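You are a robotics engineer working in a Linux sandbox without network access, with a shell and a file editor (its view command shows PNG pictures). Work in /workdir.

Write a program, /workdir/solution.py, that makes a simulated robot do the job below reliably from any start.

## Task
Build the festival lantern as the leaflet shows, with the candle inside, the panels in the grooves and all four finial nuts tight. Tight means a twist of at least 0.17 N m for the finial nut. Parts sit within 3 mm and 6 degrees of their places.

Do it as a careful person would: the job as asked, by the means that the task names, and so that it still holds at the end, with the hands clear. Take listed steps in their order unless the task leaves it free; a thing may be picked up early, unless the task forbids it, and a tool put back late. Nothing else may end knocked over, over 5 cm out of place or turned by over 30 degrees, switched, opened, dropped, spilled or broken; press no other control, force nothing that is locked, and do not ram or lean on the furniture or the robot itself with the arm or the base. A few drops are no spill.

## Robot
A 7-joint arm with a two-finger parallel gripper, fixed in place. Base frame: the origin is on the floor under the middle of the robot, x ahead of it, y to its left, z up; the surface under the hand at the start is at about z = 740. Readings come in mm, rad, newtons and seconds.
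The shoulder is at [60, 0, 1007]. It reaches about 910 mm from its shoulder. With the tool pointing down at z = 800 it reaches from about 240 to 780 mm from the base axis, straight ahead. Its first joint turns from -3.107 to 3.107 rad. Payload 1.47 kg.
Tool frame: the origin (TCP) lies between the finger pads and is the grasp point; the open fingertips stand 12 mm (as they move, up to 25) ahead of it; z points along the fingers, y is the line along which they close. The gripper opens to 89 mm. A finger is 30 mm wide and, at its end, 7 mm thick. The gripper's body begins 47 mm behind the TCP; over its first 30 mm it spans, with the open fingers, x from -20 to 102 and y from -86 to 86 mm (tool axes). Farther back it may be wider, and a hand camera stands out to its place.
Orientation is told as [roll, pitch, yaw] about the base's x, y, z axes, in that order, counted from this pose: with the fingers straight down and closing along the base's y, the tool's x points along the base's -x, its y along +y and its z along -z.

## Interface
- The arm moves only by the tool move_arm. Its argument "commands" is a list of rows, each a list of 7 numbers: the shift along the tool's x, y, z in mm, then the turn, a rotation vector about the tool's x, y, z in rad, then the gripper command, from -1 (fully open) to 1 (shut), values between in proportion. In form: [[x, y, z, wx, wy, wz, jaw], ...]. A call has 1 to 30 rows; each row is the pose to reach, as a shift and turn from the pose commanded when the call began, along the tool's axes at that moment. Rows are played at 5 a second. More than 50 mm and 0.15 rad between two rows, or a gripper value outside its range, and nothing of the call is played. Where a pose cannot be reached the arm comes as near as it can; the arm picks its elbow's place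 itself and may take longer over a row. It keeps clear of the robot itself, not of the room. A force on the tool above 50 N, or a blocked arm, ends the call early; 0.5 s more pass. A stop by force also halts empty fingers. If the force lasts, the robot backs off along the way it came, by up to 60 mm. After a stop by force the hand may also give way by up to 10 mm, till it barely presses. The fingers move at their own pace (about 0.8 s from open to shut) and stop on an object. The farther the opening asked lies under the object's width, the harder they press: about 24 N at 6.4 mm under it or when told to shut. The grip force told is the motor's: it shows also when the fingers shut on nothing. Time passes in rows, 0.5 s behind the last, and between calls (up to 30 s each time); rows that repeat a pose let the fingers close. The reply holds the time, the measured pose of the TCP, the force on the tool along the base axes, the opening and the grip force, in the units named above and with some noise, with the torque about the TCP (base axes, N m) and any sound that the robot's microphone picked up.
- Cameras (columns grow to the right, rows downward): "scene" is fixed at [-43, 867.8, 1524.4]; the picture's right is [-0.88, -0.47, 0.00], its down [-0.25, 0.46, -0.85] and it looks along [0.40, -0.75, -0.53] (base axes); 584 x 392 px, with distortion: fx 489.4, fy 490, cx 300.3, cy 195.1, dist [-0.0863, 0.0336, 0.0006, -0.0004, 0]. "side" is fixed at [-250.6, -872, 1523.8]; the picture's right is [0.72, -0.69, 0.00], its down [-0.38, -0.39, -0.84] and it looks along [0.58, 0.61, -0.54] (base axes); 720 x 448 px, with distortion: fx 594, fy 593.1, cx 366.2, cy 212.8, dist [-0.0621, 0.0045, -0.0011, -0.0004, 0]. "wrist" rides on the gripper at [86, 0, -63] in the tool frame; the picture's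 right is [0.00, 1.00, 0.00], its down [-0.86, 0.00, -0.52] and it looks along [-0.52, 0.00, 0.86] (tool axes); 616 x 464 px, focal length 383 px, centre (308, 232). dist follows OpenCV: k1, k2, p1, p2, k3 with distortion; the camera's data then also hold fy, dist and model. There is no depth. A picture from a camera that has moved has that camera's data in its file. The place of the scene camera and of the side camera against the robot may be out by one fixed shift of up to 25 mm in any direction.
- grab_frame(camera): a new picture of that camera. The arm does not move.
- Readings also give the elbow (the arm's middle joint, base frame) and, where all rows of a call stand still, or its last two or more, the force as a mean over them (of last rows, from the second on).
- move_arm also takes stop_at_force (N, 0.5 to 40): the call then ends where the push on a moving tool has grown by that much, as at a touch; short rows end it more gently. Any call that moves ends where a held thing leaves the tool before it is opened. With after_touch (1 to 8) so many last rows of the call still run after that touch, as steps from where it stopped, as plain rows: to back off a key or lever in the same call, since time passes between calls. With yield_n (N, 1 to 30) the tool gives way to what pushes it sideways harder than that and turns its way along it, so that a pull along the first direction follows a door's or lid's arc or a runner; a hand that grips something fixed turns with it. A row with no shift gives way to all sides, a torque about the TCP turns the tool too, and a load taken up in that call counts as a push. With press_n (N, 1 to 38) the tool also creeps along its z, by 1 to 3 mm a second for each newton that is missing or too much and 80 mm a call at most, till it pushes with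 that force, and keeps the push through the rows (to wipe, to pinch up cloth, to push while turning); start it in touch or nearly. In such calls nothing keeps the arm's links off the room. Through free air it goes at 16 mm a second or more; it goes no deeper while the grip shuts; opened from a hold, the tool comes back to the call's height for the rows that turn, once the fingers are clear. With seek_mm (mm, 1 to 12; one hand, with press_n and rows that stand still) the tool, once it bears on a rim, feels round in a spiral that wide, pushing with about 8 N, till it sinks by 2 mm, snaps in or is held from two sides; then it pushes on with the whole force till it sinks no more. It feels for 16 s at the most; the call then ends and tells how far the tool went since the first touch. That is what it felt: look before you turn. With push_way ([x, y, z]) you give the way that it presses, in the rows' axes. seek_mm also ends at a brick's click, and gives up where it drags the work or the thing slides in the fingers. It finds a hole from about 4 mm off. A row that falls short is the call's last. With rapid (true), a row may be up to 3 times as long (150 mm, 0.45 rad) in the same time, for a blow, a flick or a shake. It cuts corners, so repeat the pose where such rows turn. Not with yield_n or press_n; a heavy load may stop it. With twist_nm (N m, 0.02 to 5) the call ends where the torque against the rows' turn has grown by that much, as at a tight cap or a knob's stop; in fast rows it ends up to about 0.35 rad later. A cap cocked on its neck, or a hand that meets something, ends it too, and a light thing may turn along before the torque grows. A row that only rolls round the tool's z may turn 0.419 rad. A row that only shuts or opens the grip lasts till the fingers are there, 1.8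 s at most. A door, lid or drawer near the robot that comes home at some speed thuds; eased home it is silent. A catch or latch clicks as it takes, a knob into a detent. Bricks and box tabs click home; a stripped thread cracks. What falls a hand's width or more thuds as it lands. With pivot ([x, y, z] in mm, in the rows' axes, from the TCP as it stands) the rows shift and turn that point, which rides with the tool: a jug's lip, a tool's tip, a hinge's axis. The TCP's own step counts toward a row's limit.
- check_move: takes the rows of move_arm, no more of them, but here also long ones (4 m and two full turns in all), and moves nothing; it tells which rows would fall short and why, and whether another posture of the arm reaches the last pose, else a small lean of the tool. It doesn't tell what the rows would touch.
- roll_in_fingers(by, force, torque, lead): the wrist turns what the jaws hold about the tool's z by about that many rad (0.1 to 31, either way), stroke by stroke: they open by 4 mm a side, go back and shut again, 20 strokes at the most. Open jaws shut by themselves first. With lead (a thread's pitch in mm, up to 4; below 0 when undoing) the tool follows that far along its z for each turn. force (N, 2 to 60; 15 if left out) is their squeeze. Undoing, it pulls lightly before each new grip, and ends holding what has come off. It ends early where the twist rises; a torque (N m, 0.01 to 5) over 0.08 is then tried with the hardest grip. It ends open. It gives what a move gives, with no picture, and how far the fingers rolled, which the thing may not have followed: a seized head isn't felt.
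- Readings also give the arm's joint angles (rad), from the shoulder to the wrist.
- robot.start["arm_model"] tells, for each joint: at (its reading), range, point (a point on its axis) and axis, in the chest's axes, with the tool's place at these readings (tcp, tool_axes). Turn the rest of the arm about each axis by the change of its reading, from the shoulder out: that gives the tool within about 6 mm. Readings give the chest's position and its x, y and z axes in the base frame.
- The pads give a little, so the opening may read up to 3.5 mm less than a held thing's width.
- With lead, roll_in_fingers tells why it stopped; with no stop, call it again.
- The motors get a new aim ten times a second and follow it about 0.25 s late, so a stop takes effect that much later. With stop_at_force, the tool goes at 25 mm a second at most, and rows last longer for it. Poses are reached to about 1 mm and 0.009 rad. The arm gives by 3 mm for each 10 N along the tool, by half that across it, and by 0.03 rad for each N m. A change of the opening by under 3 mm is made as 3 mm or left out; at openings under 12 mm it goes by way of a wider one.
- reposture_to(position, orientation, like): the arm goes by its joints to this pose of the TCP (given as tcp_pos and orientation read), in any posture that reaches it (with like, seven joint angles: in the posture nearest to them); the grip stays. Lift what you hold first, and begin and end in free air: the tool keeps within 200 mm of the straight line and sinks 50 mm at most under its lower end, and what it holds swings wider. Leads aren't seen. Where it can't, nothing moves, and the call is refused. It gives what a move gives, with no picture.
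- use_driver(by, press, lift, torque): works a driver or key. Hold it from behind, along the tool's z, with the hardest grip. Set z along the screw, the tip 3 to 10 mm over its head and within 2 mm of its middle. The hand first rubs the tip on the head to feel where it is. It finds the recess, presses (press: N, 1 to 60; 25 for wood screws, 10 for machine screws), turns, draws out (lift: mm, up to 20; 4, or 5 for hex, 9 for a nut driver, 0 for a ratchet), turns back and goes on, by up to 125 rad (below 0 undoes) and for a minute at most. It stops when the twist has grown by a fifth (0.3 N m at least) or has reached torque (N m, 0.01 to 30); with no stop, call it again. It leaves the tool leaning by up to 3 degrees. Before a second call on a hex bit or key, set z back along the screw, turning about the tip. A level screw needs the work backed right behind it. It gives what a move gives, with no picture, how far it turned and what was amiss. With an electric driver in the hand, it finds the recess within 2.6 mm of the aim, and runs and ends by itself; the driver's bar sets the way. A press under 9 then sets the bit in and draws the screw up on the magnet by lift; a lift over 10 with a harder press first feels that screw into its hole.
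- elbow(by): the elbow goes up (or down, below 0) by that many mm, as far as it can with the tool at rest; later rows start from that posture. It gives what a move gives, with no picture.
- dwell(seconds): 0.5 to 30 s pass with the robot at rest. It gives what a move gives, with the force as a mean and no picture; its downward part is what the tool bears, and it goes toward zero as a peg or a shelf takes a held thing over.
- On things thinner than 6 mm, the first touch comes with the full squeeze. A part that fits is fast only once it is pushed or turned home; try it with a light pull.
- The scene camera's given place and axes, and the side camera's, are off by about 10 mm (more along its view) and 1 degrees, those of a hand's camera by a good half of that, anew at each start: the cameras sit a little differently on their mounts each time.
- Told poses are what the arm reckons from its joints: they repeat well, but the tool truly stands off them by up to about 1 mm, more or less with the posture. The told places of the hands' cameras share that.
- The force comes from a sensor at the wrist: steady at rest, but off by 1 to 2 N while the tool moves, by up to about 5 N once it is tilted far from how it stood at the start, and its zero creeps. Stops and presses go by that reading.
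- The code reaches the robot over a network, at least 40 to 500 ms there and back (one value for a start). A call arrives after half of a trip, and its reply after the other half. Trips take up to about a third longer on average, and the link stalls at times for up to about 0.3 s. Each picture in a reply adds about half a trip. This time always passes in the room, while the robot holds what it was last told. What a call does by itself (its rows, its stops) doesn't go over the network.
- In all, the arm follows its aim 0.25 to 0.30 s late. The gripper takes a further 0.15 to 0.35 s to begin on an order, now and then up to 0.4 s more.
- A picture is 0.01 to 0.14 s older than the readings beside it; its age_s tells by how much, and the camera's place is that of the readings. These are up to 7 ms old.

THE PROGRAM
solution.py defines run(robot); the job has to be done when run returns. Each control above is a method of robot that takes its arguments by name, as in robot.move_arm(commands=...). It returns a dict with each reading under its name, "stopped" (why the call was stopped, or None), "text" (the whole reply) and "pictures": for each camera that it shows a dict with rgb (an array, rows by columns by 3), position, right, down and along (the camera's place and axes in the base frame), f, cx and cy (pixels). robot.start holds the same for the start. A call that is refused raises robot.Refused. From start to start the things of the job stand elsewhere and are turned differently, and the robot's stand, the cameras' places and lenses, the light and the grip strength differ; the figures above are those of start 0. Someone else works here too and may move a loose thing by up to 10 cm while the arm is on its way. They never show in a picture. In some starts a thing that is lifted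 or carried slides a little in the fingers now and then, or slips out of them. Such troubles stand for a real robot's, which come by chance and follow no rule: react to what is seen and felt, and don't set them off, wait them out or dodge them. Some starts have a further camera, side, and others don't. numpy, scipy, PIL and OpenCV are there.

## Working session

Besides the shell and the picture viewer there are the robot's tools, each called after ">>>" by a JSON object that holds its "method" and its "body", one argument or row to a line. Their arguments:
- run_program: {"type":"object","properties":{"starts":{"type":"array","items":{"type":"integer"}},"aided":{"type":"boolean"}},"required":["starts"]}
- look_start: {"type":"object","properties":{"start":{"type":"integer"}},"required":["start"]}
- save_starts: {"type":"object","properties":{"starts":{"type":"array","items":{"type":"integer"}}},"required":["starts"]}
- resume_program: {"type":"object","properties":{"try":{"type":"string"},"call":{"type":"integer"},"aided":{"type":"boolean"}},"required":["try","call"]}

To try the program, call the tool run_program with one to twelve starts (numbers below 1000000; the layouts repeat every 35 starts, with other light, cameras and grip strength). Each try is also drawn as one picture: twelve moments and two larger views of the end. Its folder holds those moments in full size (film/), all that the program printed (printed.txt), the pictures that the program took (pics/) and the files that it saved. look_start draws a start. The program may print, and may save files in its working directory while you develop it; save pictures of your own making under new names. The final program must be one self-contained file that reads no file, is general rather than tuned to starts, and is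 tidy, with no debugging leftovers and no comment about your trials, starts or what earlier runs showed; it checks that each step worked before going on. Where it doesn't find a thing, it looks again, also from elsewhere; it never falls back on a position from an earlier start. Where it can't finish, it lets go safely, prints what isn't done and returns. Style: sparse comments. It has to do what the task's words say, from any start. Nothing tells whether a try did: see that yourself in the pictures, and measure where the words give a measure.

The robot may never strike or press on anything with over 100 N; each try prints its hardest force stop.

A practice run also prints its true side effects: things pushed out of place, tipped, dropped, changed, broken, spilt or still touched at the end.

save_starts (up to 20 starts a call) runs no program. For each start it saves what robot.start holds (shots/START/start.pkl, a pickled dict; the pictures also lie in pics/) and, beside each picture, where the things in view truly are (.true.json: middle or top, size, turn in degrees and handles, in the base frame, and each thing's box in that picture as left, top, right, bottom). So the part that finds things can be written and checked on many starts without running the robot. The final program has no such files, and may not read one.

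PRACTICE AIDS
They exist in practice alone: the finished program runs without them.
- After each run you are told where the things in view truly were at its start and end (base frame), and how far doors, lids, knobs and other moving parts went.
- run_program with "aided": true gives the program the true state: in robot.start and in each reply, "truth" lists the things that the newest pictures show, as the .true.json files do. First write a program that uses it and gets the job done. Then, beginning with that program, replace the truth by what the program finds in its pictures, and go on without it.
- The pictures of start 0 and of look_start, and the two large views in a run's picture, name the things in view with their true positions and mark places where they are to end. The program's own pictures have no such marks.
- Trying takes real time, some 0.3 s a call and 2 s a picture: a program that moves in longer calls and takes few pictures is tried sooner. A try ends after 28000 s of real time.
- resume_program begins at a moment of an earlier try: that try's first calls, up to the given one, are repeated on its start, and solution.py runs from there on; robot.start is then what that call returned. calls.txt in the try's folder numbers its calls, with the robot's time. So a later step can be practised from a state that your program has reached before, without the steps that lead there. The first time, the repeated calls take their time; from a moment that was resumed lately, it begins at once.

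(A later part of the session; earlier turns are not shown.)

```bash
cd /workdir && ls && ls runs 2>/dev/null | tail -20; cmp solution.py dev/old/clean_B.py && echo same
```

```text
dev
lg.sh
mont.py
pics
runs
shots
solution.py
start0
t.py
t_info.py
050_start9
051_start9
052_start9
053_start70
053_start71
053_start72
053_start73
053_start74
053_start75
053_start76
053_start77
054_start1044
054_start1055
054_start1066
054_start1077
054_start1088
054_start1099
055_start1044
056_start2
057_start1044
same
```

```bash
cd /workdir && wc -l dev/p*.py && cat dev/p6.py | sed -n 1,420p
```

```text
  119 dev/p1.py
  241 dev/p2.py
  323 dev/p3.py
  155 dev/p4.py
  609 dev/p5.py
  440 dev/p6.py
 1887 total


# ---------------------------------------------------------------- the job

# Offsets at which a seat is tried, with x across the line along which the fingers close.
SEARCH = np.vstack([np.zeros(3), lathe((1.3, 0), n=6), lathe((2.6, 0), n=12),
                    *(lathe((x, 0), n=2) for x in (0.65, 1.95, 3.3, 4.0, 4.8))])
VIEW_DISTANCE = {"candle": 110, "post": 90, "panel": 90, "roof": 110, "nut": 125, "base": 80}
SLIDE = 25.0    # allowance for a part that has slid down in the fingers
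PITCH = 1.0
FIRM, TIGHT = 0.3, 0.21
TRIES = 8


class Job:
    def __init__(self, robot):
        self.robot, self.arm = robot, Arm(robot)
        self.world = World(self.arm.chain)
        self.eye = self.grip = self.lost_at = self.free_slot = None
        self.rounds = self.misses = 0
        self.bias, self.tight = np.zeros(3), set()

    # moving and looking

    def check_hold(self):
        grip = self.grip
        if grip and (self.arm.squeeze < 4 or abs(self.arm.gap - grip.width) > min(4, grip.width / 2)):
            self.lost_at = grip.part(self.arm.T).middle
            self.release()
            raise Lost(f"the {grip.kind} has left the fingers")

    def expect_free(self, stopped):
        self.check_hold()
        if stopped:
            raise Setback(f"a move was {stopped}")

    def travel(self, T, gap=WIDEST):
        """Up, over and down to T. An empty hand opens to `gap` on the way."""
        arm = self.arm
        up, across, down = self.world.route(arm.aim, arm.q, T, (arm.gap, arm.gap if self.grip else gap), self.grip)
        self.expect_free(arm.follow(up, step=35))
        if not self.grip:
            arm.open(gap)
        self.expect_free(across and arm.swing(across))
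        self.expect_free(arm.follow(down, step=12, rest=1, stop_at_force=8) if down else arm.follow([T]))

    def snap(self, T=None):
        if T is not None:
            self.travel(T)
        hand = [apply(self.arm.T, X) for X in fingers(self.arm.gap)]
        if self.grip:
            hand += self.grip.part(self.arm.T).bodies
        return self.robot.grab_frame(camera="wrist")["pictures"]["wrist"], hand

    def look(self, T=None):
        return View(*self.snap(T), self.eye)

    def survey(self):
        """Looks over the whole table, from other places each time, and finds everything on it."""
        world = self.world
        ring, offset = ((520, 0), (520, 12), (560, 6), (500, -7))[self.rounds % 4]
        self.rounds += 1
        angles = np.radians(np.arange(-55, 96, 25) + offset)
        shots = [self.snap(leaned(downward([SHOULDER[0] + ring * np.cos(a), ring * np.sin(a), TABLE + 440], a), 0.54))
                 for a in angles[::1 if azimuth(self.arm.p) < angles.mean() else -1]]
        self.eye = self.eye or Eye([picture["rgb"] for picture, _ in shots])
        views = [View(*shot, self.eye) for shot in shots]
        if world.ground is None:
            return self.find_base(views)
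        world.find_lantern(views)
        x, y, _ = world.base.middle if self.lost_at is None else self.lost_at
        views += [self.look(T) for T in world.all_round(np.array([x, y, TABLE + 40]), 230, 0.5 * self.misses)]
        world.take_stock(views, self.wanted())

    def find_base(self, views):
        """Finds the bare base, and corrects the camera's place by views all round it."""
        world = self.world
        score, T = max((spot([v], PLANS["base"])[0] for v in views), key=lambda found: found[0])
        if score < 0.15:
            raise Setback("the base isn't to be seen")
        world.base = Thing("base", T)
        world.take_stock(views)
        close = [self.look(P) for P in world.all_round(T[:3, 3] + 30 * UP, 180)]
        world.base.T, share = calibrate(self.eye, views + close, T)
        if share < 0.6:
            self.eye.fix = np.eye(4)
            raise Setback("the views of the base don't agree")
        world.take_stock(views)
        world.find_ground(views)

    def check_lantern(self):
        """Measures the lantern anew unless, seen from where the hand is, it stands where it is thought to."""
        T, share, _ = self.world.fit_lantern([self.look()], self.world.base.T, fit)
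        if share < 0.45 or self.world.lantern_shift(T) > 1.8:
            self.measure_lantern()

    def measure_lantern(self):
        world, target = self.world, self.world.base.middle
        views = [self.look(T) for T in world.two_sides(target, azimuth(target) + np.arange(-3, 4) * np.pi / 4, 220)]
        T, share, _ = world.fit_lantern(views, world.base.T)
        if share < 0.45:
            raise Setback("the lantern isn't where it was")
        if world.lantern_shift(T) > 1.2:
            world.base.T, self.bias = T, np.zeros(3)

    def examine(self, part):
        """Takes a close look at a part and corrects its pose; searches round it if it doesn't stand there."""
        world, views = self.world, []
        for searched in (False, True):
            if part.upright or part.kind == "nut":
                top = part.middle + HANDLING[part.kind].top / 2 * UP
                headings = azimuth(top) + np.arange(-3, 4) * np.pi / 4 + 0.3 * (self.misses % 3 + searched)
                if part.kind == "panel":
                    headings = yaw_of(part.T) + QUARTER * np.arange(4)
                views = [self.look(T) for T in world.two_sides(top, headings, VIEW_DISTANCE[part.kind])]
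                T = world.measure(part, views)
                if T is not None:
                    part.T = T
                    return
            elif searched:
                return
            if searched or part.kind not in PROBES:
                break
            views += [self.look(T) for T in world.all_round(part.middle, 140, 0.5 * self.misses)]
            T = world.locate(part.kind, views, lambda points: np.linalg.norm(points - part.middle, axis=1) < 100, part)
            if T is None:
                break
            part.T = T
        raise Setback(f"the {part.kind} isn't where it was")

    # handling

    def take(self, part, plan, lift=25, look=True):
        arm, world, grip, h = self.arm, self.world, plan.grip, HANDLING[part.kind]
        way = world.climb(backed(plan.take, 30), plan.take[2, 3] + h.top - h.point + 48)
        if way is None:
            raise Setback(f"the {part.kind} is out of reach")
        self.travel(way[-1], grip.open)
        if look and self.misses < 4 and not world.still_there(part, self.look()):
            raise Setback(f"the {part.kind} has moved")
        self.expect_free(arm.follow(way[::-1] + [plan.take], step=4, stop_at_force=5))
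        tare = arm.load()
        arm.open(0)
        if abs(arm.gap - grip.width) > min(3.5, grip.width / 2):
            arm.open(grip.open)
            raise Setback(f"the fingers didn't get the {part.kind}")
        if part.kind == "nut":
            # Eased, the fingers don't snap shut on the dome of a nut that slips.
            arm.open(min(arm.gap - 1.5, grip.width - 2))
        self.grip, world.loose = grip, [t for t in world.loose if t is not part]
        if part.kind == "panel" and part.upright and abs(part.T[2, 3] - TABLE - BOARD) < 4:
            return self.draw_out(part.T, tare)
        self.expect_free(arm.follow([backed(plan.take, lift)], step=8))

    def draw_out(self, slot, tare):
        """Lifts the held panel out of the rack, and rocks it free if the rack comes up with it."""
        for lean in (0, 0.04, -0.04):
            T = slot @ pose(w=(lean, 0, 0)) @ self.grip.tool
            self.expect_free(self.arm.follow([T, lifted(T, 25)], step=8))
            if self.arm.load() - tare < 1.3:
                self.free_slot = slot
                return
            self.expect_free(self.arm.follow([T], step=4))
        self.release()
        raise Setback("the panel sticks in its rack")

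    def release(self):
        self.arm.open(self.grip.width + SPARE - 4)
        self.grip = None

    def lower(self, T, marks, end=-9):
        """Straight down to the height `end` over T, slowly near the marked heights. True if it met something."""
        heights, h = [], self.arm.aim[2, 3] - T[2, 3]
        while h > end:
            h = max(end, h - (1.5 if any(-5 < h - mark < 20 for mark in marks) else 5))
            heights.append(h)
        stopped = self.arm.follow([lifted(T, h) for h in heights], stop_at_force=6)
        self.check_hold()
        return bool(stopped)

    def lift_off(self):
        """Takes the fingertips off a part. They open first, since an edge can wedge between them."""
        self.arm.open(self.arm.gap + 14)
        self.expect_free(self.arm.follow([lifted(self.arm.aim, 20)], step=10))

    def set_down(self, plan, entry=0):
        self.travel(lifted(plan.leave, entry + SLIDE + 15))
        if entry:
            self.feel_in(plan.leave, entry)
        elif not self.lower(plan.leave, (0,)):
            raise Setback(f"the {self.grip.kind} found no table under it")
        part = self.grip.part(plan.leave)
        self.world.loose.append(part)
        self.release()
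        self.expect_free(self.arm.follow([backed(self.arm.aim, 20)], step=10))
        return part

    def put_aside(self):
        """Frees the hand: a panel goes back into the rack if it can, anything else onto the table."""
        world, kind = self.world, self.grip.kind
        if kind == "panel" and self.free_slot is not None:
            places, self.free_slot = [self.free_slot @ flat(0, 0, 0, turn) for turn in (0, np.pi)], None
            plan = world.best_place(world.cloud(), self.grip, None, places, SLOT_DEPTH)[1]
            if plan:
                return self.set_down(plan, SLOT_DEPTH)
        for rest in HANDLING[kind].rests:
            places = world.table_places(self.grip.part(self.arm.T), rest)
            places += [T @ flat(0, 0, 0, np.pi) for T in places]
            plan = world.best_place(world.cloud(), self.grip, None, places, 0)[1]
            if plan:
                return self.set_down(plan)
        raise Setback(f"there is no room to put the {kind} down")

    def bring_base_near(self):
        """Moves the bare base to where an upright hand reaches its farthest rod."""
        world = self.world
        plan = world.plan(world.base, [world.within_reach()], 0, 20)
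        if plan is None:
            raise Setback("the base is out of reach")
        self.take(world.base, plan, lift=12)
        try:
            self.expect_free(self.arm.follow([lifted(plan.leave, 12)], step=8, rest=1))
        finally:
            if self.grip:
                self.lower(lifted(self.arm.aim, plan.leave[2, 3] - self.arm.aim[2, 3]), (0,))
                T = self.grip.part(self.arm.aim).T
                world.base.T = flat(*T[:2, 3], TABLE, yaw_of(T))
                self.release()
        self.examine(world.base)

    def drag(self, part, choice):
        """Draws a part that offers no grip into the open, under the shut fingertips."""
        arm = self.arm
        T, shift = self.world.way_out(part, choice)
        self.travel(lifted(T, 20), 0)
        if not self.lower(T, (0,)):
            raise Setback(f"the {part.kind} isn't under the fingertips")
        arm.follow([nudged(arm.aim, shift)], step=3, press_n=4, push_way=(-arm.aim[2, :3]).tolist())
        arm.aim, part.T = arm.T, nudged(part.T, shift)
        self.lift_off()

    def fetch(self, kind):
        """Takes a part in a grip that serves for its seat, first setting it up, nearer or freer if need be."""
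        world = self.world
        parts = sorted((t for t in world.loose if t.kind == kind), key=lambda t: (not t.astray, radius(t.middle)))
        if not parts:
            raise Setback(f"no {kind} is to be seen")
        first = self.misses // 2 % len(parts)
        parts = parts[first:] + parts[:first]
        for turn in range(6):
            for part in parts:
                self.examine(part)
                plan = world.into_seat(part)
                if plan:
                    return self.take(part, plan)
                plan = world.onto_table(part)
                if plan:
                    self.take(part, plan)
                    parts = [self.set_down(plan)]
                    break
            else:
                parts = [max(parts, key=lambda t: t.astray)]
                self.drag(parts[0], turn + self.misses // 2)
        raise Setback(f"the hand gets no good grip on the {kind}")

    def choose_seat(self):
        """The seat for the held part, the plan for it, and the tool's pose over it."""
        world, grip = self.world, self.grip
        entry = HANDLING[grip.kind].entry
        plan = world.best_place(world.cloud(), grip, None, world.seat_places(grip.kind), entry, slack=4)[1]
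        if plan is None:
            raise Setback(f"the hand can't bring the {grip.kind} to its seat")
        place = grip.part(plan.leave).T
        seat = min(world.vacant(grip.kind), key=lambda k: apart(world.seated(grip.kind, k).T, place))
        slide = min(SLIDE, HANDLING[grip.kind].top / 2)
        return seat, plan, lifted(plan.leave, slide + max(entry + 5, TABLE + ROD_TOP - place[2, 3]))

    def feel_in(self, T, entry, early=0):
        """Lowers the tool to T, trying all round till the part goes in. Gives how high it stays, and its offset."""
        arm, kind, rim = self.arm, self.grip.kind, entry
        offsets = apply(flat(0, 0, 0, np.arctan2(-T[0, 1], T[1, 1])), SEARCH)
        # In a shallow seat a part that has slid stops as high as one on the rim, so the rim is felt too.
        shallow = entry < SLIDE
        aside = 4.5 * (self.grip.part(T).T if kind == "panel" else T)[:3, 1]
        for offset in [offsets[0], aside] * shallow + list(offsets):
            aim = nudged(T, offset)
            self.expect_free(arm.follow([lifted(aim, arm.aim[2, 3] - T[2, 3])], step=10))
            if not self.lower(aim, (entry, 0), early or -9) and not early:
                raise Setback(f"the {kind} found no seat")
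            high = arm.p[2] - T[2, 3]
            if high < rim - min(0.5 * entry, 30):
                return high, offset
            rim = max(rim, high) if shallow else rim
            self.expect_free(arm.follow([lifted(arm.aim, 3 + entry * shallow)], step=10))
        raise Setback(f"the {kind} doesn't go in")

    def upright_at(self, point, gap):
        """An upright tool pose at a point of the lantern, turned as the hand is if that is there already."""
        arm, cloud = self.arm, self.world.cloud()
        if apart(arm.aim, pose(point)) < 8 and tilt_of(arm.aim) > np.pi - 0.03:
            return downward(point + self.bias, yaw_of(arm.aim))
        choices = [downward(point + self.bias, yaw_of(self.world.base.T) + k * QUARTER) for k in range(4)]
        return min(choices, key=lambda T: self.world.strain(cloud, lifted(T, 12), gap, 30))

    def excess(self, part, most):
        """Feels with the fingertips how far a part stands above its pose, which is `most` at the most."""
        arm, h = self.arm, HANDLING[part.kind]
        T = self.upright_at(apply(part.T, (0, 0, h.top + fingertip(h.probe))), h.probe)
        highest = Thing(part.kind, lifted(part.T, most))
        self.world.loose.append(highest)
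        try:
            self.travel(lifted(T, most + 12), h.probe)
        finally:
            self.world.loose.remove(highest)
        high = arm.p[2] - T[2, 3] if self.lower(T, (0, most)) else -np.inf
        self.lift_off()
        return high

    def install(self):
        """Seats the held part in the lantern and makes sure that it is down."""
        world, kind = self.world, self.grip.kind
        seat, plan, over = self.choose_seat()
        try:
            self.travel(over)
            if self.grip.swivels:
                self.grip.sight(self.look(), self.arm.T)
            else:
                self.check_lantern()
            seat, plan, over = self.choose_seat()
            if mismatch(over, self.arm.aim) > 0.1:
                self.travel(over)
            high, offset = self.feel_in(nudged(plan.leave, self.bias), HANDLING[kind].entry, plan.early)
            self.bias = self.bias + np.clip(offset / 2, -0.7, 0.7)
            self.release()
        except Lost:
            if apart(self.arm.T, over) > 8:
                raise
            high = min(HANDLING[kind].entry, 50)
        if high > 1.5:
            part = world.seated(kind, seat, THREAD * (kind == "nut"))
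            high = self.excess(part, high)
            if abs(high) > 2:
                self.lost_at, part.T = part.middle, lifted(part.T, max(high, 0))
                plan = world.into_seat(part) if high > 0 else None
                if plan:
                    self.take(part, plan, look=False)
                raise Setback(f"the {kind} isn't down in its seat")
        world.fitted[kind].append(seat)

    def tighten(self, seat):
        """Runs a nut down its rod, tightens it, and feels that it has come down onto the roof."""
        arm, nut, h = self.arm, self.world.seated("nut", seat), HANDLING["nut"]
        home = self.upright_at(apply(nut.T, (0, 0, 28)), h.width + SPARE - 4)
        self.travel(lifted(home, THREAD), h.width + SPARE - 4)
        arm.open(0)
        if abs(arm.gap - h.width) > 3.5:
            arm.open(h.width + SPARE)
            self.world.fitted["nut"].remove(seat)
            raise Setback("the nut isn't on its rod")

        def holds(angle, torque):
            stuck = "twist" in (arm.roll(angle, force=15, torque=torque, lead=PITCH) or "")
            self.expect_free(arm.follow([lifted(home, 0.5 if stuck else max(0.5, arm.p[2] - home[2, 3]))], step=10))
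            return stuck

        if self.misses > 1:
            holds(-2 * np.pi, FIRM)
        # The pads may slip short of the firm twist; the nut must then at least bear the lesser one.
        run_down = any(holds(18, TIGHT) for _ in range(3))
        if not run_down or not any(holds(1.5, torque) for torque in (FIRM, FIRM, TIGHT, TIGHT, TIGHT)):
            raise Setback("the nut doesn't get tight")
        if abs(self.excess(nut, THREAD)) > 2:
            raise Setback("the nut binds before it is down")
        self.tight.add(seat)

    # the whole

    def wanted(self):
        return next((kind for kind in SEATS if self.world.vacant(kind)), None)

    def progress(self):
        return sum(map(len, self.world.fitted.values())) + len(self.tight)

    def undone(self):
        counts = {f"{kind} to be fitted": len(self.world.vacant(kind)) for kind in SEATS}
        counts["nut to be tightened"] = len(SEATS["nut"]) - len(self.tight)
        return [f"{count} x {what}" for what, count in counts.items() if count]

    def advance(self):
        world = self.world
        slack = set(world.fitted["nut"]) - self.tight
        if self.grip:
            self.install()
        elif slack:
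            self.tighten(min(slack))
        elif not self.progress() and farthest_rod(world.base.T) > EASY_REACH:
            self.bring_base_near()
        else:
            if self.wanted() == "roof":
                self.measure_lantern()
            self.fetch(self.wanted())

    def build(self):
        """Goes on step by step. After a setback it frees the hand, looks at everything again and tries anew."""
        self.arm.follow(self.world.climb(self.arm.aim, TABLE + 380) or [])
        unsure, farthest = True, 0
        while self.undone() and self.misses < TRIES:
            try:
                if unsure:
                    if self.grip:
                        self.put_aside()
                    self.survey()
                    unsure = False
                self.advance()
            except Exception as why:
                print(f"Setback: {why}")
                unsure, self.misses = True, self.misses + 1
            if self.progress() > farthest:
                farthest, self.misses, self.lost_at = self.progress(), 0, None
```

```bash
cd /workdir && cat dev/p6.py | sed -n 420,900p
```

```text
    def step_back(self):
        arm = self.arm
        if self.grip:
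            try:
                self.put_aside()
            except Exception as why:
                print(f"Setback: {why}")
        if self.grip:
            arm.follow([lifted(arm.aim, TABLE - arm.p[2])], step=4, stop_at_force=6)
            self.release()
        arm.follow(self.world.climb(arm.aim, TABLE + 300) or [], step=25)
        arm.open(WIDEST)


def run(robot):
    job = Job(robot)
    job.build()
    job.step_back()
    if job.undone():
        print("Not done: " + ", ".join(job.undone()))
```

```bash
cd /workdir && sed -n 1,330p dev/p5.py
```

```text
# ---------------------------------------------------------------- the table and what stands on it

@dataclass(frozen=True)
class Handling:
    point: float    # height at which the pads take the part
    width: float
    grips: int      # ways round it that the fingers can close
    repeats: int    # turns in which it fits its seat
    entry: float    # how far it slides down into that seat
    top: float
    probe: float    # the opening at which the fingertips bear on its top
    rests: tuple    # the tilts at which it can be set down; None is about as it lies


HANDLING = {
    "base": Handling(31.5, 47.5, 4, 4, 0, ROD_TOP, 0, (0,)),
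    "candle": Handling(24, 38, 24, 24, 6.5, 48, 22, (0, QUARTER, None)),
    "post": Handling(65, 19.5, 4, 1, 119, POST_HEIGHT, 12, (0, QUARTER, None)),
    "panel": Handling(63, 3, 2, 2, 95, PANEL_HEIGHT, 0, (QUARTER, None)),
    "roof": Handling(34, 22.5, 8, 4, 19, 55, 0, (0, None)),
    "nut": Handling(11, 24, 24, 24, 7.3, 24, 0, (0, *NUT_RESTS[1:3], None)),
}
EDGEWISE = 2 * PANEL_HALF
# Further points at which the pads may take a fallen part.
MAKESHIFT = {"post": [(0, 0, 50), (0, 0, 85)], "panel": [(x, 0, z) for x in (-27, 0, 27) for z in (47, 80)]}
THREAD = 6.2
SEATS = {
    "candle": [flat(0, 0, 22)],
    "post": [C @ flat(0, 0, 22, np.pi) for C in CORNERS],
    "panel": [flat(0, 0, 0, k * QUARTER) @ flat(0, ROD_AT, 27) for k in range(4)],
    "roof": [flat(0, 0, 122)],
    "nut": [lifted(C, 127.5) for C in CORNERS],
}
SLOT_DEPTH = 14.0
CHEEKS = box(-31, 31, -8, 8, 0, SLOT_DEPTH)
BODIES = {
    "base": [PLINTH] + [c for c, _ in RODS],
    "candle": [c for c, _ in CANDLE],
    "post": [c for c, _ in POST],
    "panel": [c for c, _ in PANEL],
    "roof": [ROOF_PLATE[0][0], np.vstack([slab(36, 36), slab(14, 14, flat(0, 0, 22))]),
             lathe((11, 20), (11, 55), n=12)],
    "nut": [lathe((7, 0), (12, 4), (12, 14.5), (2, 24), n=12)],
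    "post rack": [box(-60, 60, -60, 60, 0, BOARD)] + [apply(S, lathe((2.5, 0), (2.5, 18), n=6)) for S in POST_SEATS],
    "panel rack": [box(-50, 50, -95, 95, 0, BOARD)] + [apply(S, CHEEKS) for S in PANEL_SEATS],
    "nut board": [box(-25, 25, -100, 100, 0, BOARD),
                  *(lathe((2, 10), (2, 21), at=(0, y), n=6) for y in (-75, -25, 25, 75))],
    "leaflet": [np.vstack([box(-212, 212, -2, 165, 0, 0), box(-212, 212, 156, 162, 275, 275)])],
}
CLOUDS = {kind: surface(bodies, 12 if kind == "leaflet" else 5) for kind, bodies in BODIES.items()}
BOARDS = ("post rack", "panel rack", "nut board")
ALIKE = {"candle": ("candle", "leaflet"), "post": ("base", "post", "panel rack", "leaflet"),
         "panel": ("panel", "roof", "leaflet"), "roof": ("panel", "roof", "leaflet")}
SPARE = 19.0


@dataclass(eq=False)
class Thing:
    kind: str
    T: np.ndarray
    astray: bool = False

    @property
    def cloud(self):
        return apply(self.T, CLOUDS[self.kind])

    @property
    def bodies(self):
        return [apply(self.T, corners) for corners in BODIES[self.kind]]

    @property
    def middle(self):
        return apply(self.T, (0, 0, HANDLING[self.kind].top / 2))

    @property
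    def upright(self):
        return tilt_of(self.T) < 0.1

    def flipped(self):
        """A post or a panel is the same from either end."""
        return Thing(self.kind, self.T @ pose((0, 0, HANDLING[self.kind].top), (np.pi, 0, 0)))


@dataclass
class Grip:
    """How the fingers hold a part: the tool's pose in the part's frame, and the width between the pads."""
    kind: str
    tool: np.ndarray
    width: float

    def part(self, T):
        return Thing(self.kind, T @ inv(self.tool))

    @property
    def open(self):
        return min(self.width + SPARE, WIDEST)

    @property
    def swivels(self):
        """The roof by its knob and a panel by its edges can turn between the pads, and fill the camera's view."""
        return self.kind == "roof" or self.width == EDGEWISE

    def sight(self, view, T):
        """Sees how a part hangs that swivels."""
        pads, part = T @ pose((0, 0, fingertip(self.width) - 6)), self.part(T).T
        view.hand = view.hand[:2]
        shape, leeway, turns = {"roof": (ROOF, (3, 3, 5, 0.02, 0.02, 0.1), [0]),
                                "panel": (PANEL_CLOSE_UP, (2, 2, 5, 0.1, 0.1, 0), [0, -0.1, 0.1, -0.2, 0.2])}[self.kind]
        shape = [(apply(inv(pads) @ part, corners), material) for corners, material in shape]
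        fits = [fit([view], shape, lifted(pads @ pose(w=(0, turn, 0)), -slid), leeway, reaches=(14, 8, 4, 2.5))
                for slid in (0, 5, 10) for turn in turns]
        seen, share, _ = max(fits, key=lambda f: f[1] * f[2])
        if share > 0.5:
            self.tool = inv(seen @ inv(pads) @ part) @ T


@dataclass
class Plan:
    """The tool's poses where it takes a part and where that is in place, and how far above this it must let go."""
    grip: Grip
    take: np.ndarray
    leave: np.ndarray
    early: float


def bounds(kind):
    low, high = CLOUDS[kind].min(0), CLOUDS[kind].max(0)
    return np.array([[low[0], high[0], 0, high[1], low[2], high[2]]])


def lowest(T, *gaps, parts=slice(None)):
    boxes = np.vstack([hand_boxes(gap)[parts] for gap in gaps])
    boxes[:, 2] = -boxes[:, 3]
    return T[2, 3] + np.minimum(boxes[:, 0::2] * T[2, :3], boxes[:, 1::2] * T[2, :3]).sum(1).min()


def room(cloud, T, boxes):
    """The distance from boxes at a pose to a cloud, up to 35; below 0 if they overlap."""
    P = inv(T)[:3, :3] @ cloud.T + inv(T)[:3, 3:]
    P[1] = np.abs(P[1])
    low, high = boxes.T[0::2, :, None], boxes.T[1::2, :, None]
    P = P[:, None, ((P > low.min(1) - 35) & (P < high.max(1) + 35)).all(0)]
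    beyond = np.maximum(low - P, P - high)
    depth = beyond.max(0).min(initial=35)
    return depth if depth <= 0 else np.sqrt((np.maximum(beyond, 0) ** 2).sum(0).min(initial=35 ** 2))


def grips(part, pitch, fallen):
    """Ways to take a part, pitched about the closing line from straight down, as (drawback, tool pose, grip)."""
    h, heights = HANDLING[part.kind], part.cloud[:, 2]
    points = [(0, 0, h.point)] + MAKESHIFT.get(part.kind, []) * fallen
    around = lathe((1, 0), n=h.grips) @ flat(0, 0, 0, QUARTER)[:3, :3]
    holds = [(3 * (k > 0), point, part.T[:3, :3] @ way, h.width, 5) for k, point in enumerate(points) for way in around]
    if part.kind == "panel":
        holds += [(4 + (84 - z) / 6, (0, 0, z), side * part.T[:3, 0], EDGEWISE, 12)
                  for z in [84] + [70, 55] * fallen for side in (1, -1)]
    if part.kind == "nut" and fallen:
        holds += [(15, NUT_MIDDLE, way, h.width, 5) for way in around]
    floor = heights.min() + np.interp(np.ptp(heights), (3, 20), (-0.5, 2.5))
    for drawback, point, closing, width, leeway in holds:
        if abs(closing[2]) < 0.75:
            pad = (-np.clip(12 * np.sin(pitch), -7, 7), 0, fingertip(width) - 8)
            T = downward(apply(part.T, point), np.arctan2(closing[0], -closing[1]))
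            T = T @ pose(w=(-np.arcsin(closing[2]), 0, 0)) @ pose(w=(0, pitch, 0)) @ inv(pose(pad))
            short = max(0, floor - lowest(T, width, min(width + SPARE, WIDEST)))
            if short < leeway:
                T = backed(T, short)
                yield drawback + 6 * (abs(pitch) + abs(closing[2])), T, Grip(part.kind, inv(part.T) @ T, width)


class World:
    """What is known to be on the table, and the ways for the hand that follow from it."""

    def __init__(self, chain):
        self.chain, self.loose = chain, []
        self.base = self.ground = self.spots = None
        self.fitted = {kind: [] for kind in SEATS}

    def vacant(self, kind):
        return [k for k in range(len(SEATS[kind])) if k not in self.fitted[kind]]

    def seated(self, kind, seat, rise=0.0):
        return Thing(kind, lifted(self.base.T @ SEATS[kind][seat], rise))

    def others(self, part=None):
        lantern = [self.base] + [self.seated(kind, k) for kind in SEATS for k in self.fitted[kind]] if self.base else []
        return [t for t in lantern + self.loose if t is not part]

    def cloud(self, without=None):
        return np.vstack([np.zeros((0, 3))] + [t.cloud for t in self.others(without)])

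    def outside(self, points):
        """How far points lie outside the part of the table where the things stood."""
        return (points[..., :2] @ self.ground[:, :2].T + self.ground[:, 2]).max(-1)

    # finding things

    def take_stock(self, views, wanted=None):
        """Finds all the loose things anew. A `wanted` kind is also sought where it may have fallen."""
        before, self.loose = self.loose, []

        def find(kind, least, count=1):
            hidden = [X for t in self.others() if kind != "nut" or t.kind not in BOARDS for X in t.bodies]
            places = spot(views, PLANS[kind], count, res=4 if kind == "leaflet" else 3, hidden=hidden)
            found = [Thing(kind, T) for score, T in places if score > least]
            found = found or [t for t in before if t.kind == kind and kind not in SEATS]
            self.loose += found
            return found

        def fill(racks, kind, seats, material, points, judge):
            for rack, S in itertools.product(racks, seats):
                seen = np.array([v.levels(material, apply(rack.T @ S, points)[None]).mean() for v in views])
                if not np.isfinite(seen).any() or judge(seen) > 0.33:
                    self.loose.append(Thing(kind, rack.T @ S))

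        find("leaflet", 0.4 if self.ground is None else 0.55)
        if self.vacant("roof"):
            find("roof", 0.55)
        posts, _, panels = find("post rack", 0.5), find("nut board", 0.6), find("panel rack", 0.3)
        if self.vacant("post"):
            fill(posts, "post", POST_SEATS, "dark", lathe((8, 1), n=8), np.nanmin)
        if self.vacant("panel"):
            fill(panels, "panel", PANEL_SEATS, "red", box(-30, 30, 0, 0, 80, 86), np.nanmedian)
        if self.vacant("candle"):
            find("candle", 0.45)
        if self.vacant("nut"):
            find("nut", 0.35, len(self.vacant("nut")))
        for kind in SEATS if wanted else ():
            missing = len(self.vacant(kind)) - sum(t.kind == kind for t in self.loose)
            for _ in range(max(missing, kind == wanted and len(SEATS[kind]) > 1)):
                if not self.find_stray(kind, views):
                    break

    def find_ground(self, views):
        """Notes where the things stand, and the spots in easy reach amid them or well inside the bare table."""
        self.ground = ConvexHull(self.cloud()[:, :2]).equations
        xs, ys = np.arange(-250, 1050, 5), np.arange(-900, 1000, 5)
        grid = np.stack([*np.meshgrid(xs, ys), np.full((len(ys), len(xs)), TABLE)], -1)
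        bare = plan_view(views, "table", TABLE, xs, ys, [X for t in self.others() for X in t.bodies]) > 0.7
        beyond = self.outside(grid)
        table = cv2.medianBlur((bare | (beyond < 12)).astype(np.uint8), 5)
        inside = (beyond < -30) | ((cv2.distanceTransform(table, cv2.DIST_L2, 5) > 13) & (beyond < 160))
        self.spots = np.array([p for p in grid[::6, ::6][inside[::6, ::6]] if 330 < radius(p) < 675])

    def find_stray(self, kind, views):
        if kind != "nut":
            T = self.locate(kind, views, lambda points: self.outside(points) < 150)
        elif self.fitted["roof"]:
            hidden = [X for t in self.others() if t.kind == "nut" for X in t.bodies]
            roof = self.seated("nut", 0).T[2, 3]
            score, T = spot(views, PLANS["nut"], near=self.base.T, within=100, res=2.0, hidden=hidden, floor=roof)[0]
            T = T if score > 0.35 and np.abs((inv(self.base.T) @ T)[:2, 3]).max() < 69 else None
        else:
            T = None
        if T is not None:
            self.loose.append(Thing(kind, T, astray=True))
        return T is not None

    def search(self, kind, views, without=None):
        others = self.others(without)
        return Search(kind, views, [X for t in others if t.kind in ALIKE[kind] for X in t.bodies],
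                      [X for t in others if t.kind not in BOARDS for X in t.bodies])

    def locate(self, kind, views, allowed, without=None):
        """A part's pose however it lies, told with its upper end as its top and its x side the most level; or None."""
        cloud = self.cloud(without)

        def supported(T):
            height = Thing(kind, T).cloud[:, 2].min() - TABLE
            return -3 < height < 3 or (height > 0 and room(cloud, T, bounds(kind)) < 5)

        def left_by_it(t):
            near = t is not without and t.kind == kind == "post" and room(t.cloud, T, bounds(kind)) < 30
            return near and self.search(kind, views, t).score(t.T) < 0.2

        T = self.search(kind, views, without).find(allowed, supported)
        if T is None:
            return None
        if kind in ("post", "panel") and T[2, 2] < 0:
            T = Thing(kind, T).flipped().T
        if kind in ("candle", "post"):
            turn = np.arctan2(T[2, 0], T[2, 1])
            if kind == "post" and abs(T[2, 2]) >= 0.1:
                turn = round(turn / QUARTER) * QUARTER
            T = T @ flat(0, 0, 0, -turn)
        self.loose = [t for t in self.loose if not left_by_it(t)]
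        return T

    def measure(self, part, views, known=False):
        """An upright part's or a nut's pose from close views, or None if it isn't about where it was thought to be."""
        if part.kind == "nut":
            floor = TABLE if part.middle[2] < TABLE + 80 else self.seated("nut", 0).T[2, 3]
            score, T = spot(views, PLANS["nut"], near=pose(part.middle), within=30, res=1.5, floor=floor)[0]
            if score < 0.35:
                return None
            if known:
                middle = fit(views, BALL, pose(apply(part.T, NUT_MIDDLE)), ROUND, reaches=(14, 8, 5, 5))[0]
                return nudged(part.T, middle[:3, 3] - apply(part.T, NUT_MIDDLE))
            T, score = nut_pose(views, T)
            return T if score > 6 else None
        shape, leeway = {"candle": (CANDLE, ROUND), "post": (POST_TOP, ROUND), "roof": (ROOF, ON_TABLE),
                         "panel": (PANEL, (30, 30, 2, 0.02, 0.02, 0.1)), "base": (BASE, ON_TABLE)}[part.kind]
        near = [t for t in self.others(part) if apart(t.T, part.T) < 180 and t.kind not in BOARDS + ("leaflet",)]
        hidden = [] if part.kind == "post" else [X for t in near for X in t.bodies]
        if part.kind == "panel":
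            hidden.append(apply(part.T, CHEEKS))
        T, share, _ = best_fit(views, shape, flat(*part.T[:3, 3], yaw_of(part.T)), leeway, hidden)
        clearly = 1.0
        if part.kind == "post" and not known:
            T, clearly = groove_side(views, T, np.radians(np.arange(0, 360, 4)))
        if share <= 0.55 or clearly <= 0.35:
            return None
        return flat(*Thing(part.kind, T).middle[:2], part.T[2, 3], yaw_of(T))

    def still_there(self, part, view):
        if part.upright or part.kind == "nut":
            T = self.measure(part, [view], known=True)
            return T is not None and apart(T, part.T) < 4
        return self.search(part.kind, [view], part).score(part.T) > -0.05

    def lantern_shape(self):
        """What shows best of the lantern as far as it is built, in the base's frame."""
        if self.fitted["roof"]:
            return [(apply(SEATS["roof"][0], corners), material) for corners, material in ROOF_PLATE]
        parts = [(apply(SEATS[kind][k], corners), None if kind == "candle" else "dark")
                 for kind in ("candle", "post", "panel") for k in self.fitted[kind] for corners in BODIES[kind]]
        return parts + ([(PLINTH, "dark")] + RODS if self.fitted["post"] else BASE)
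```

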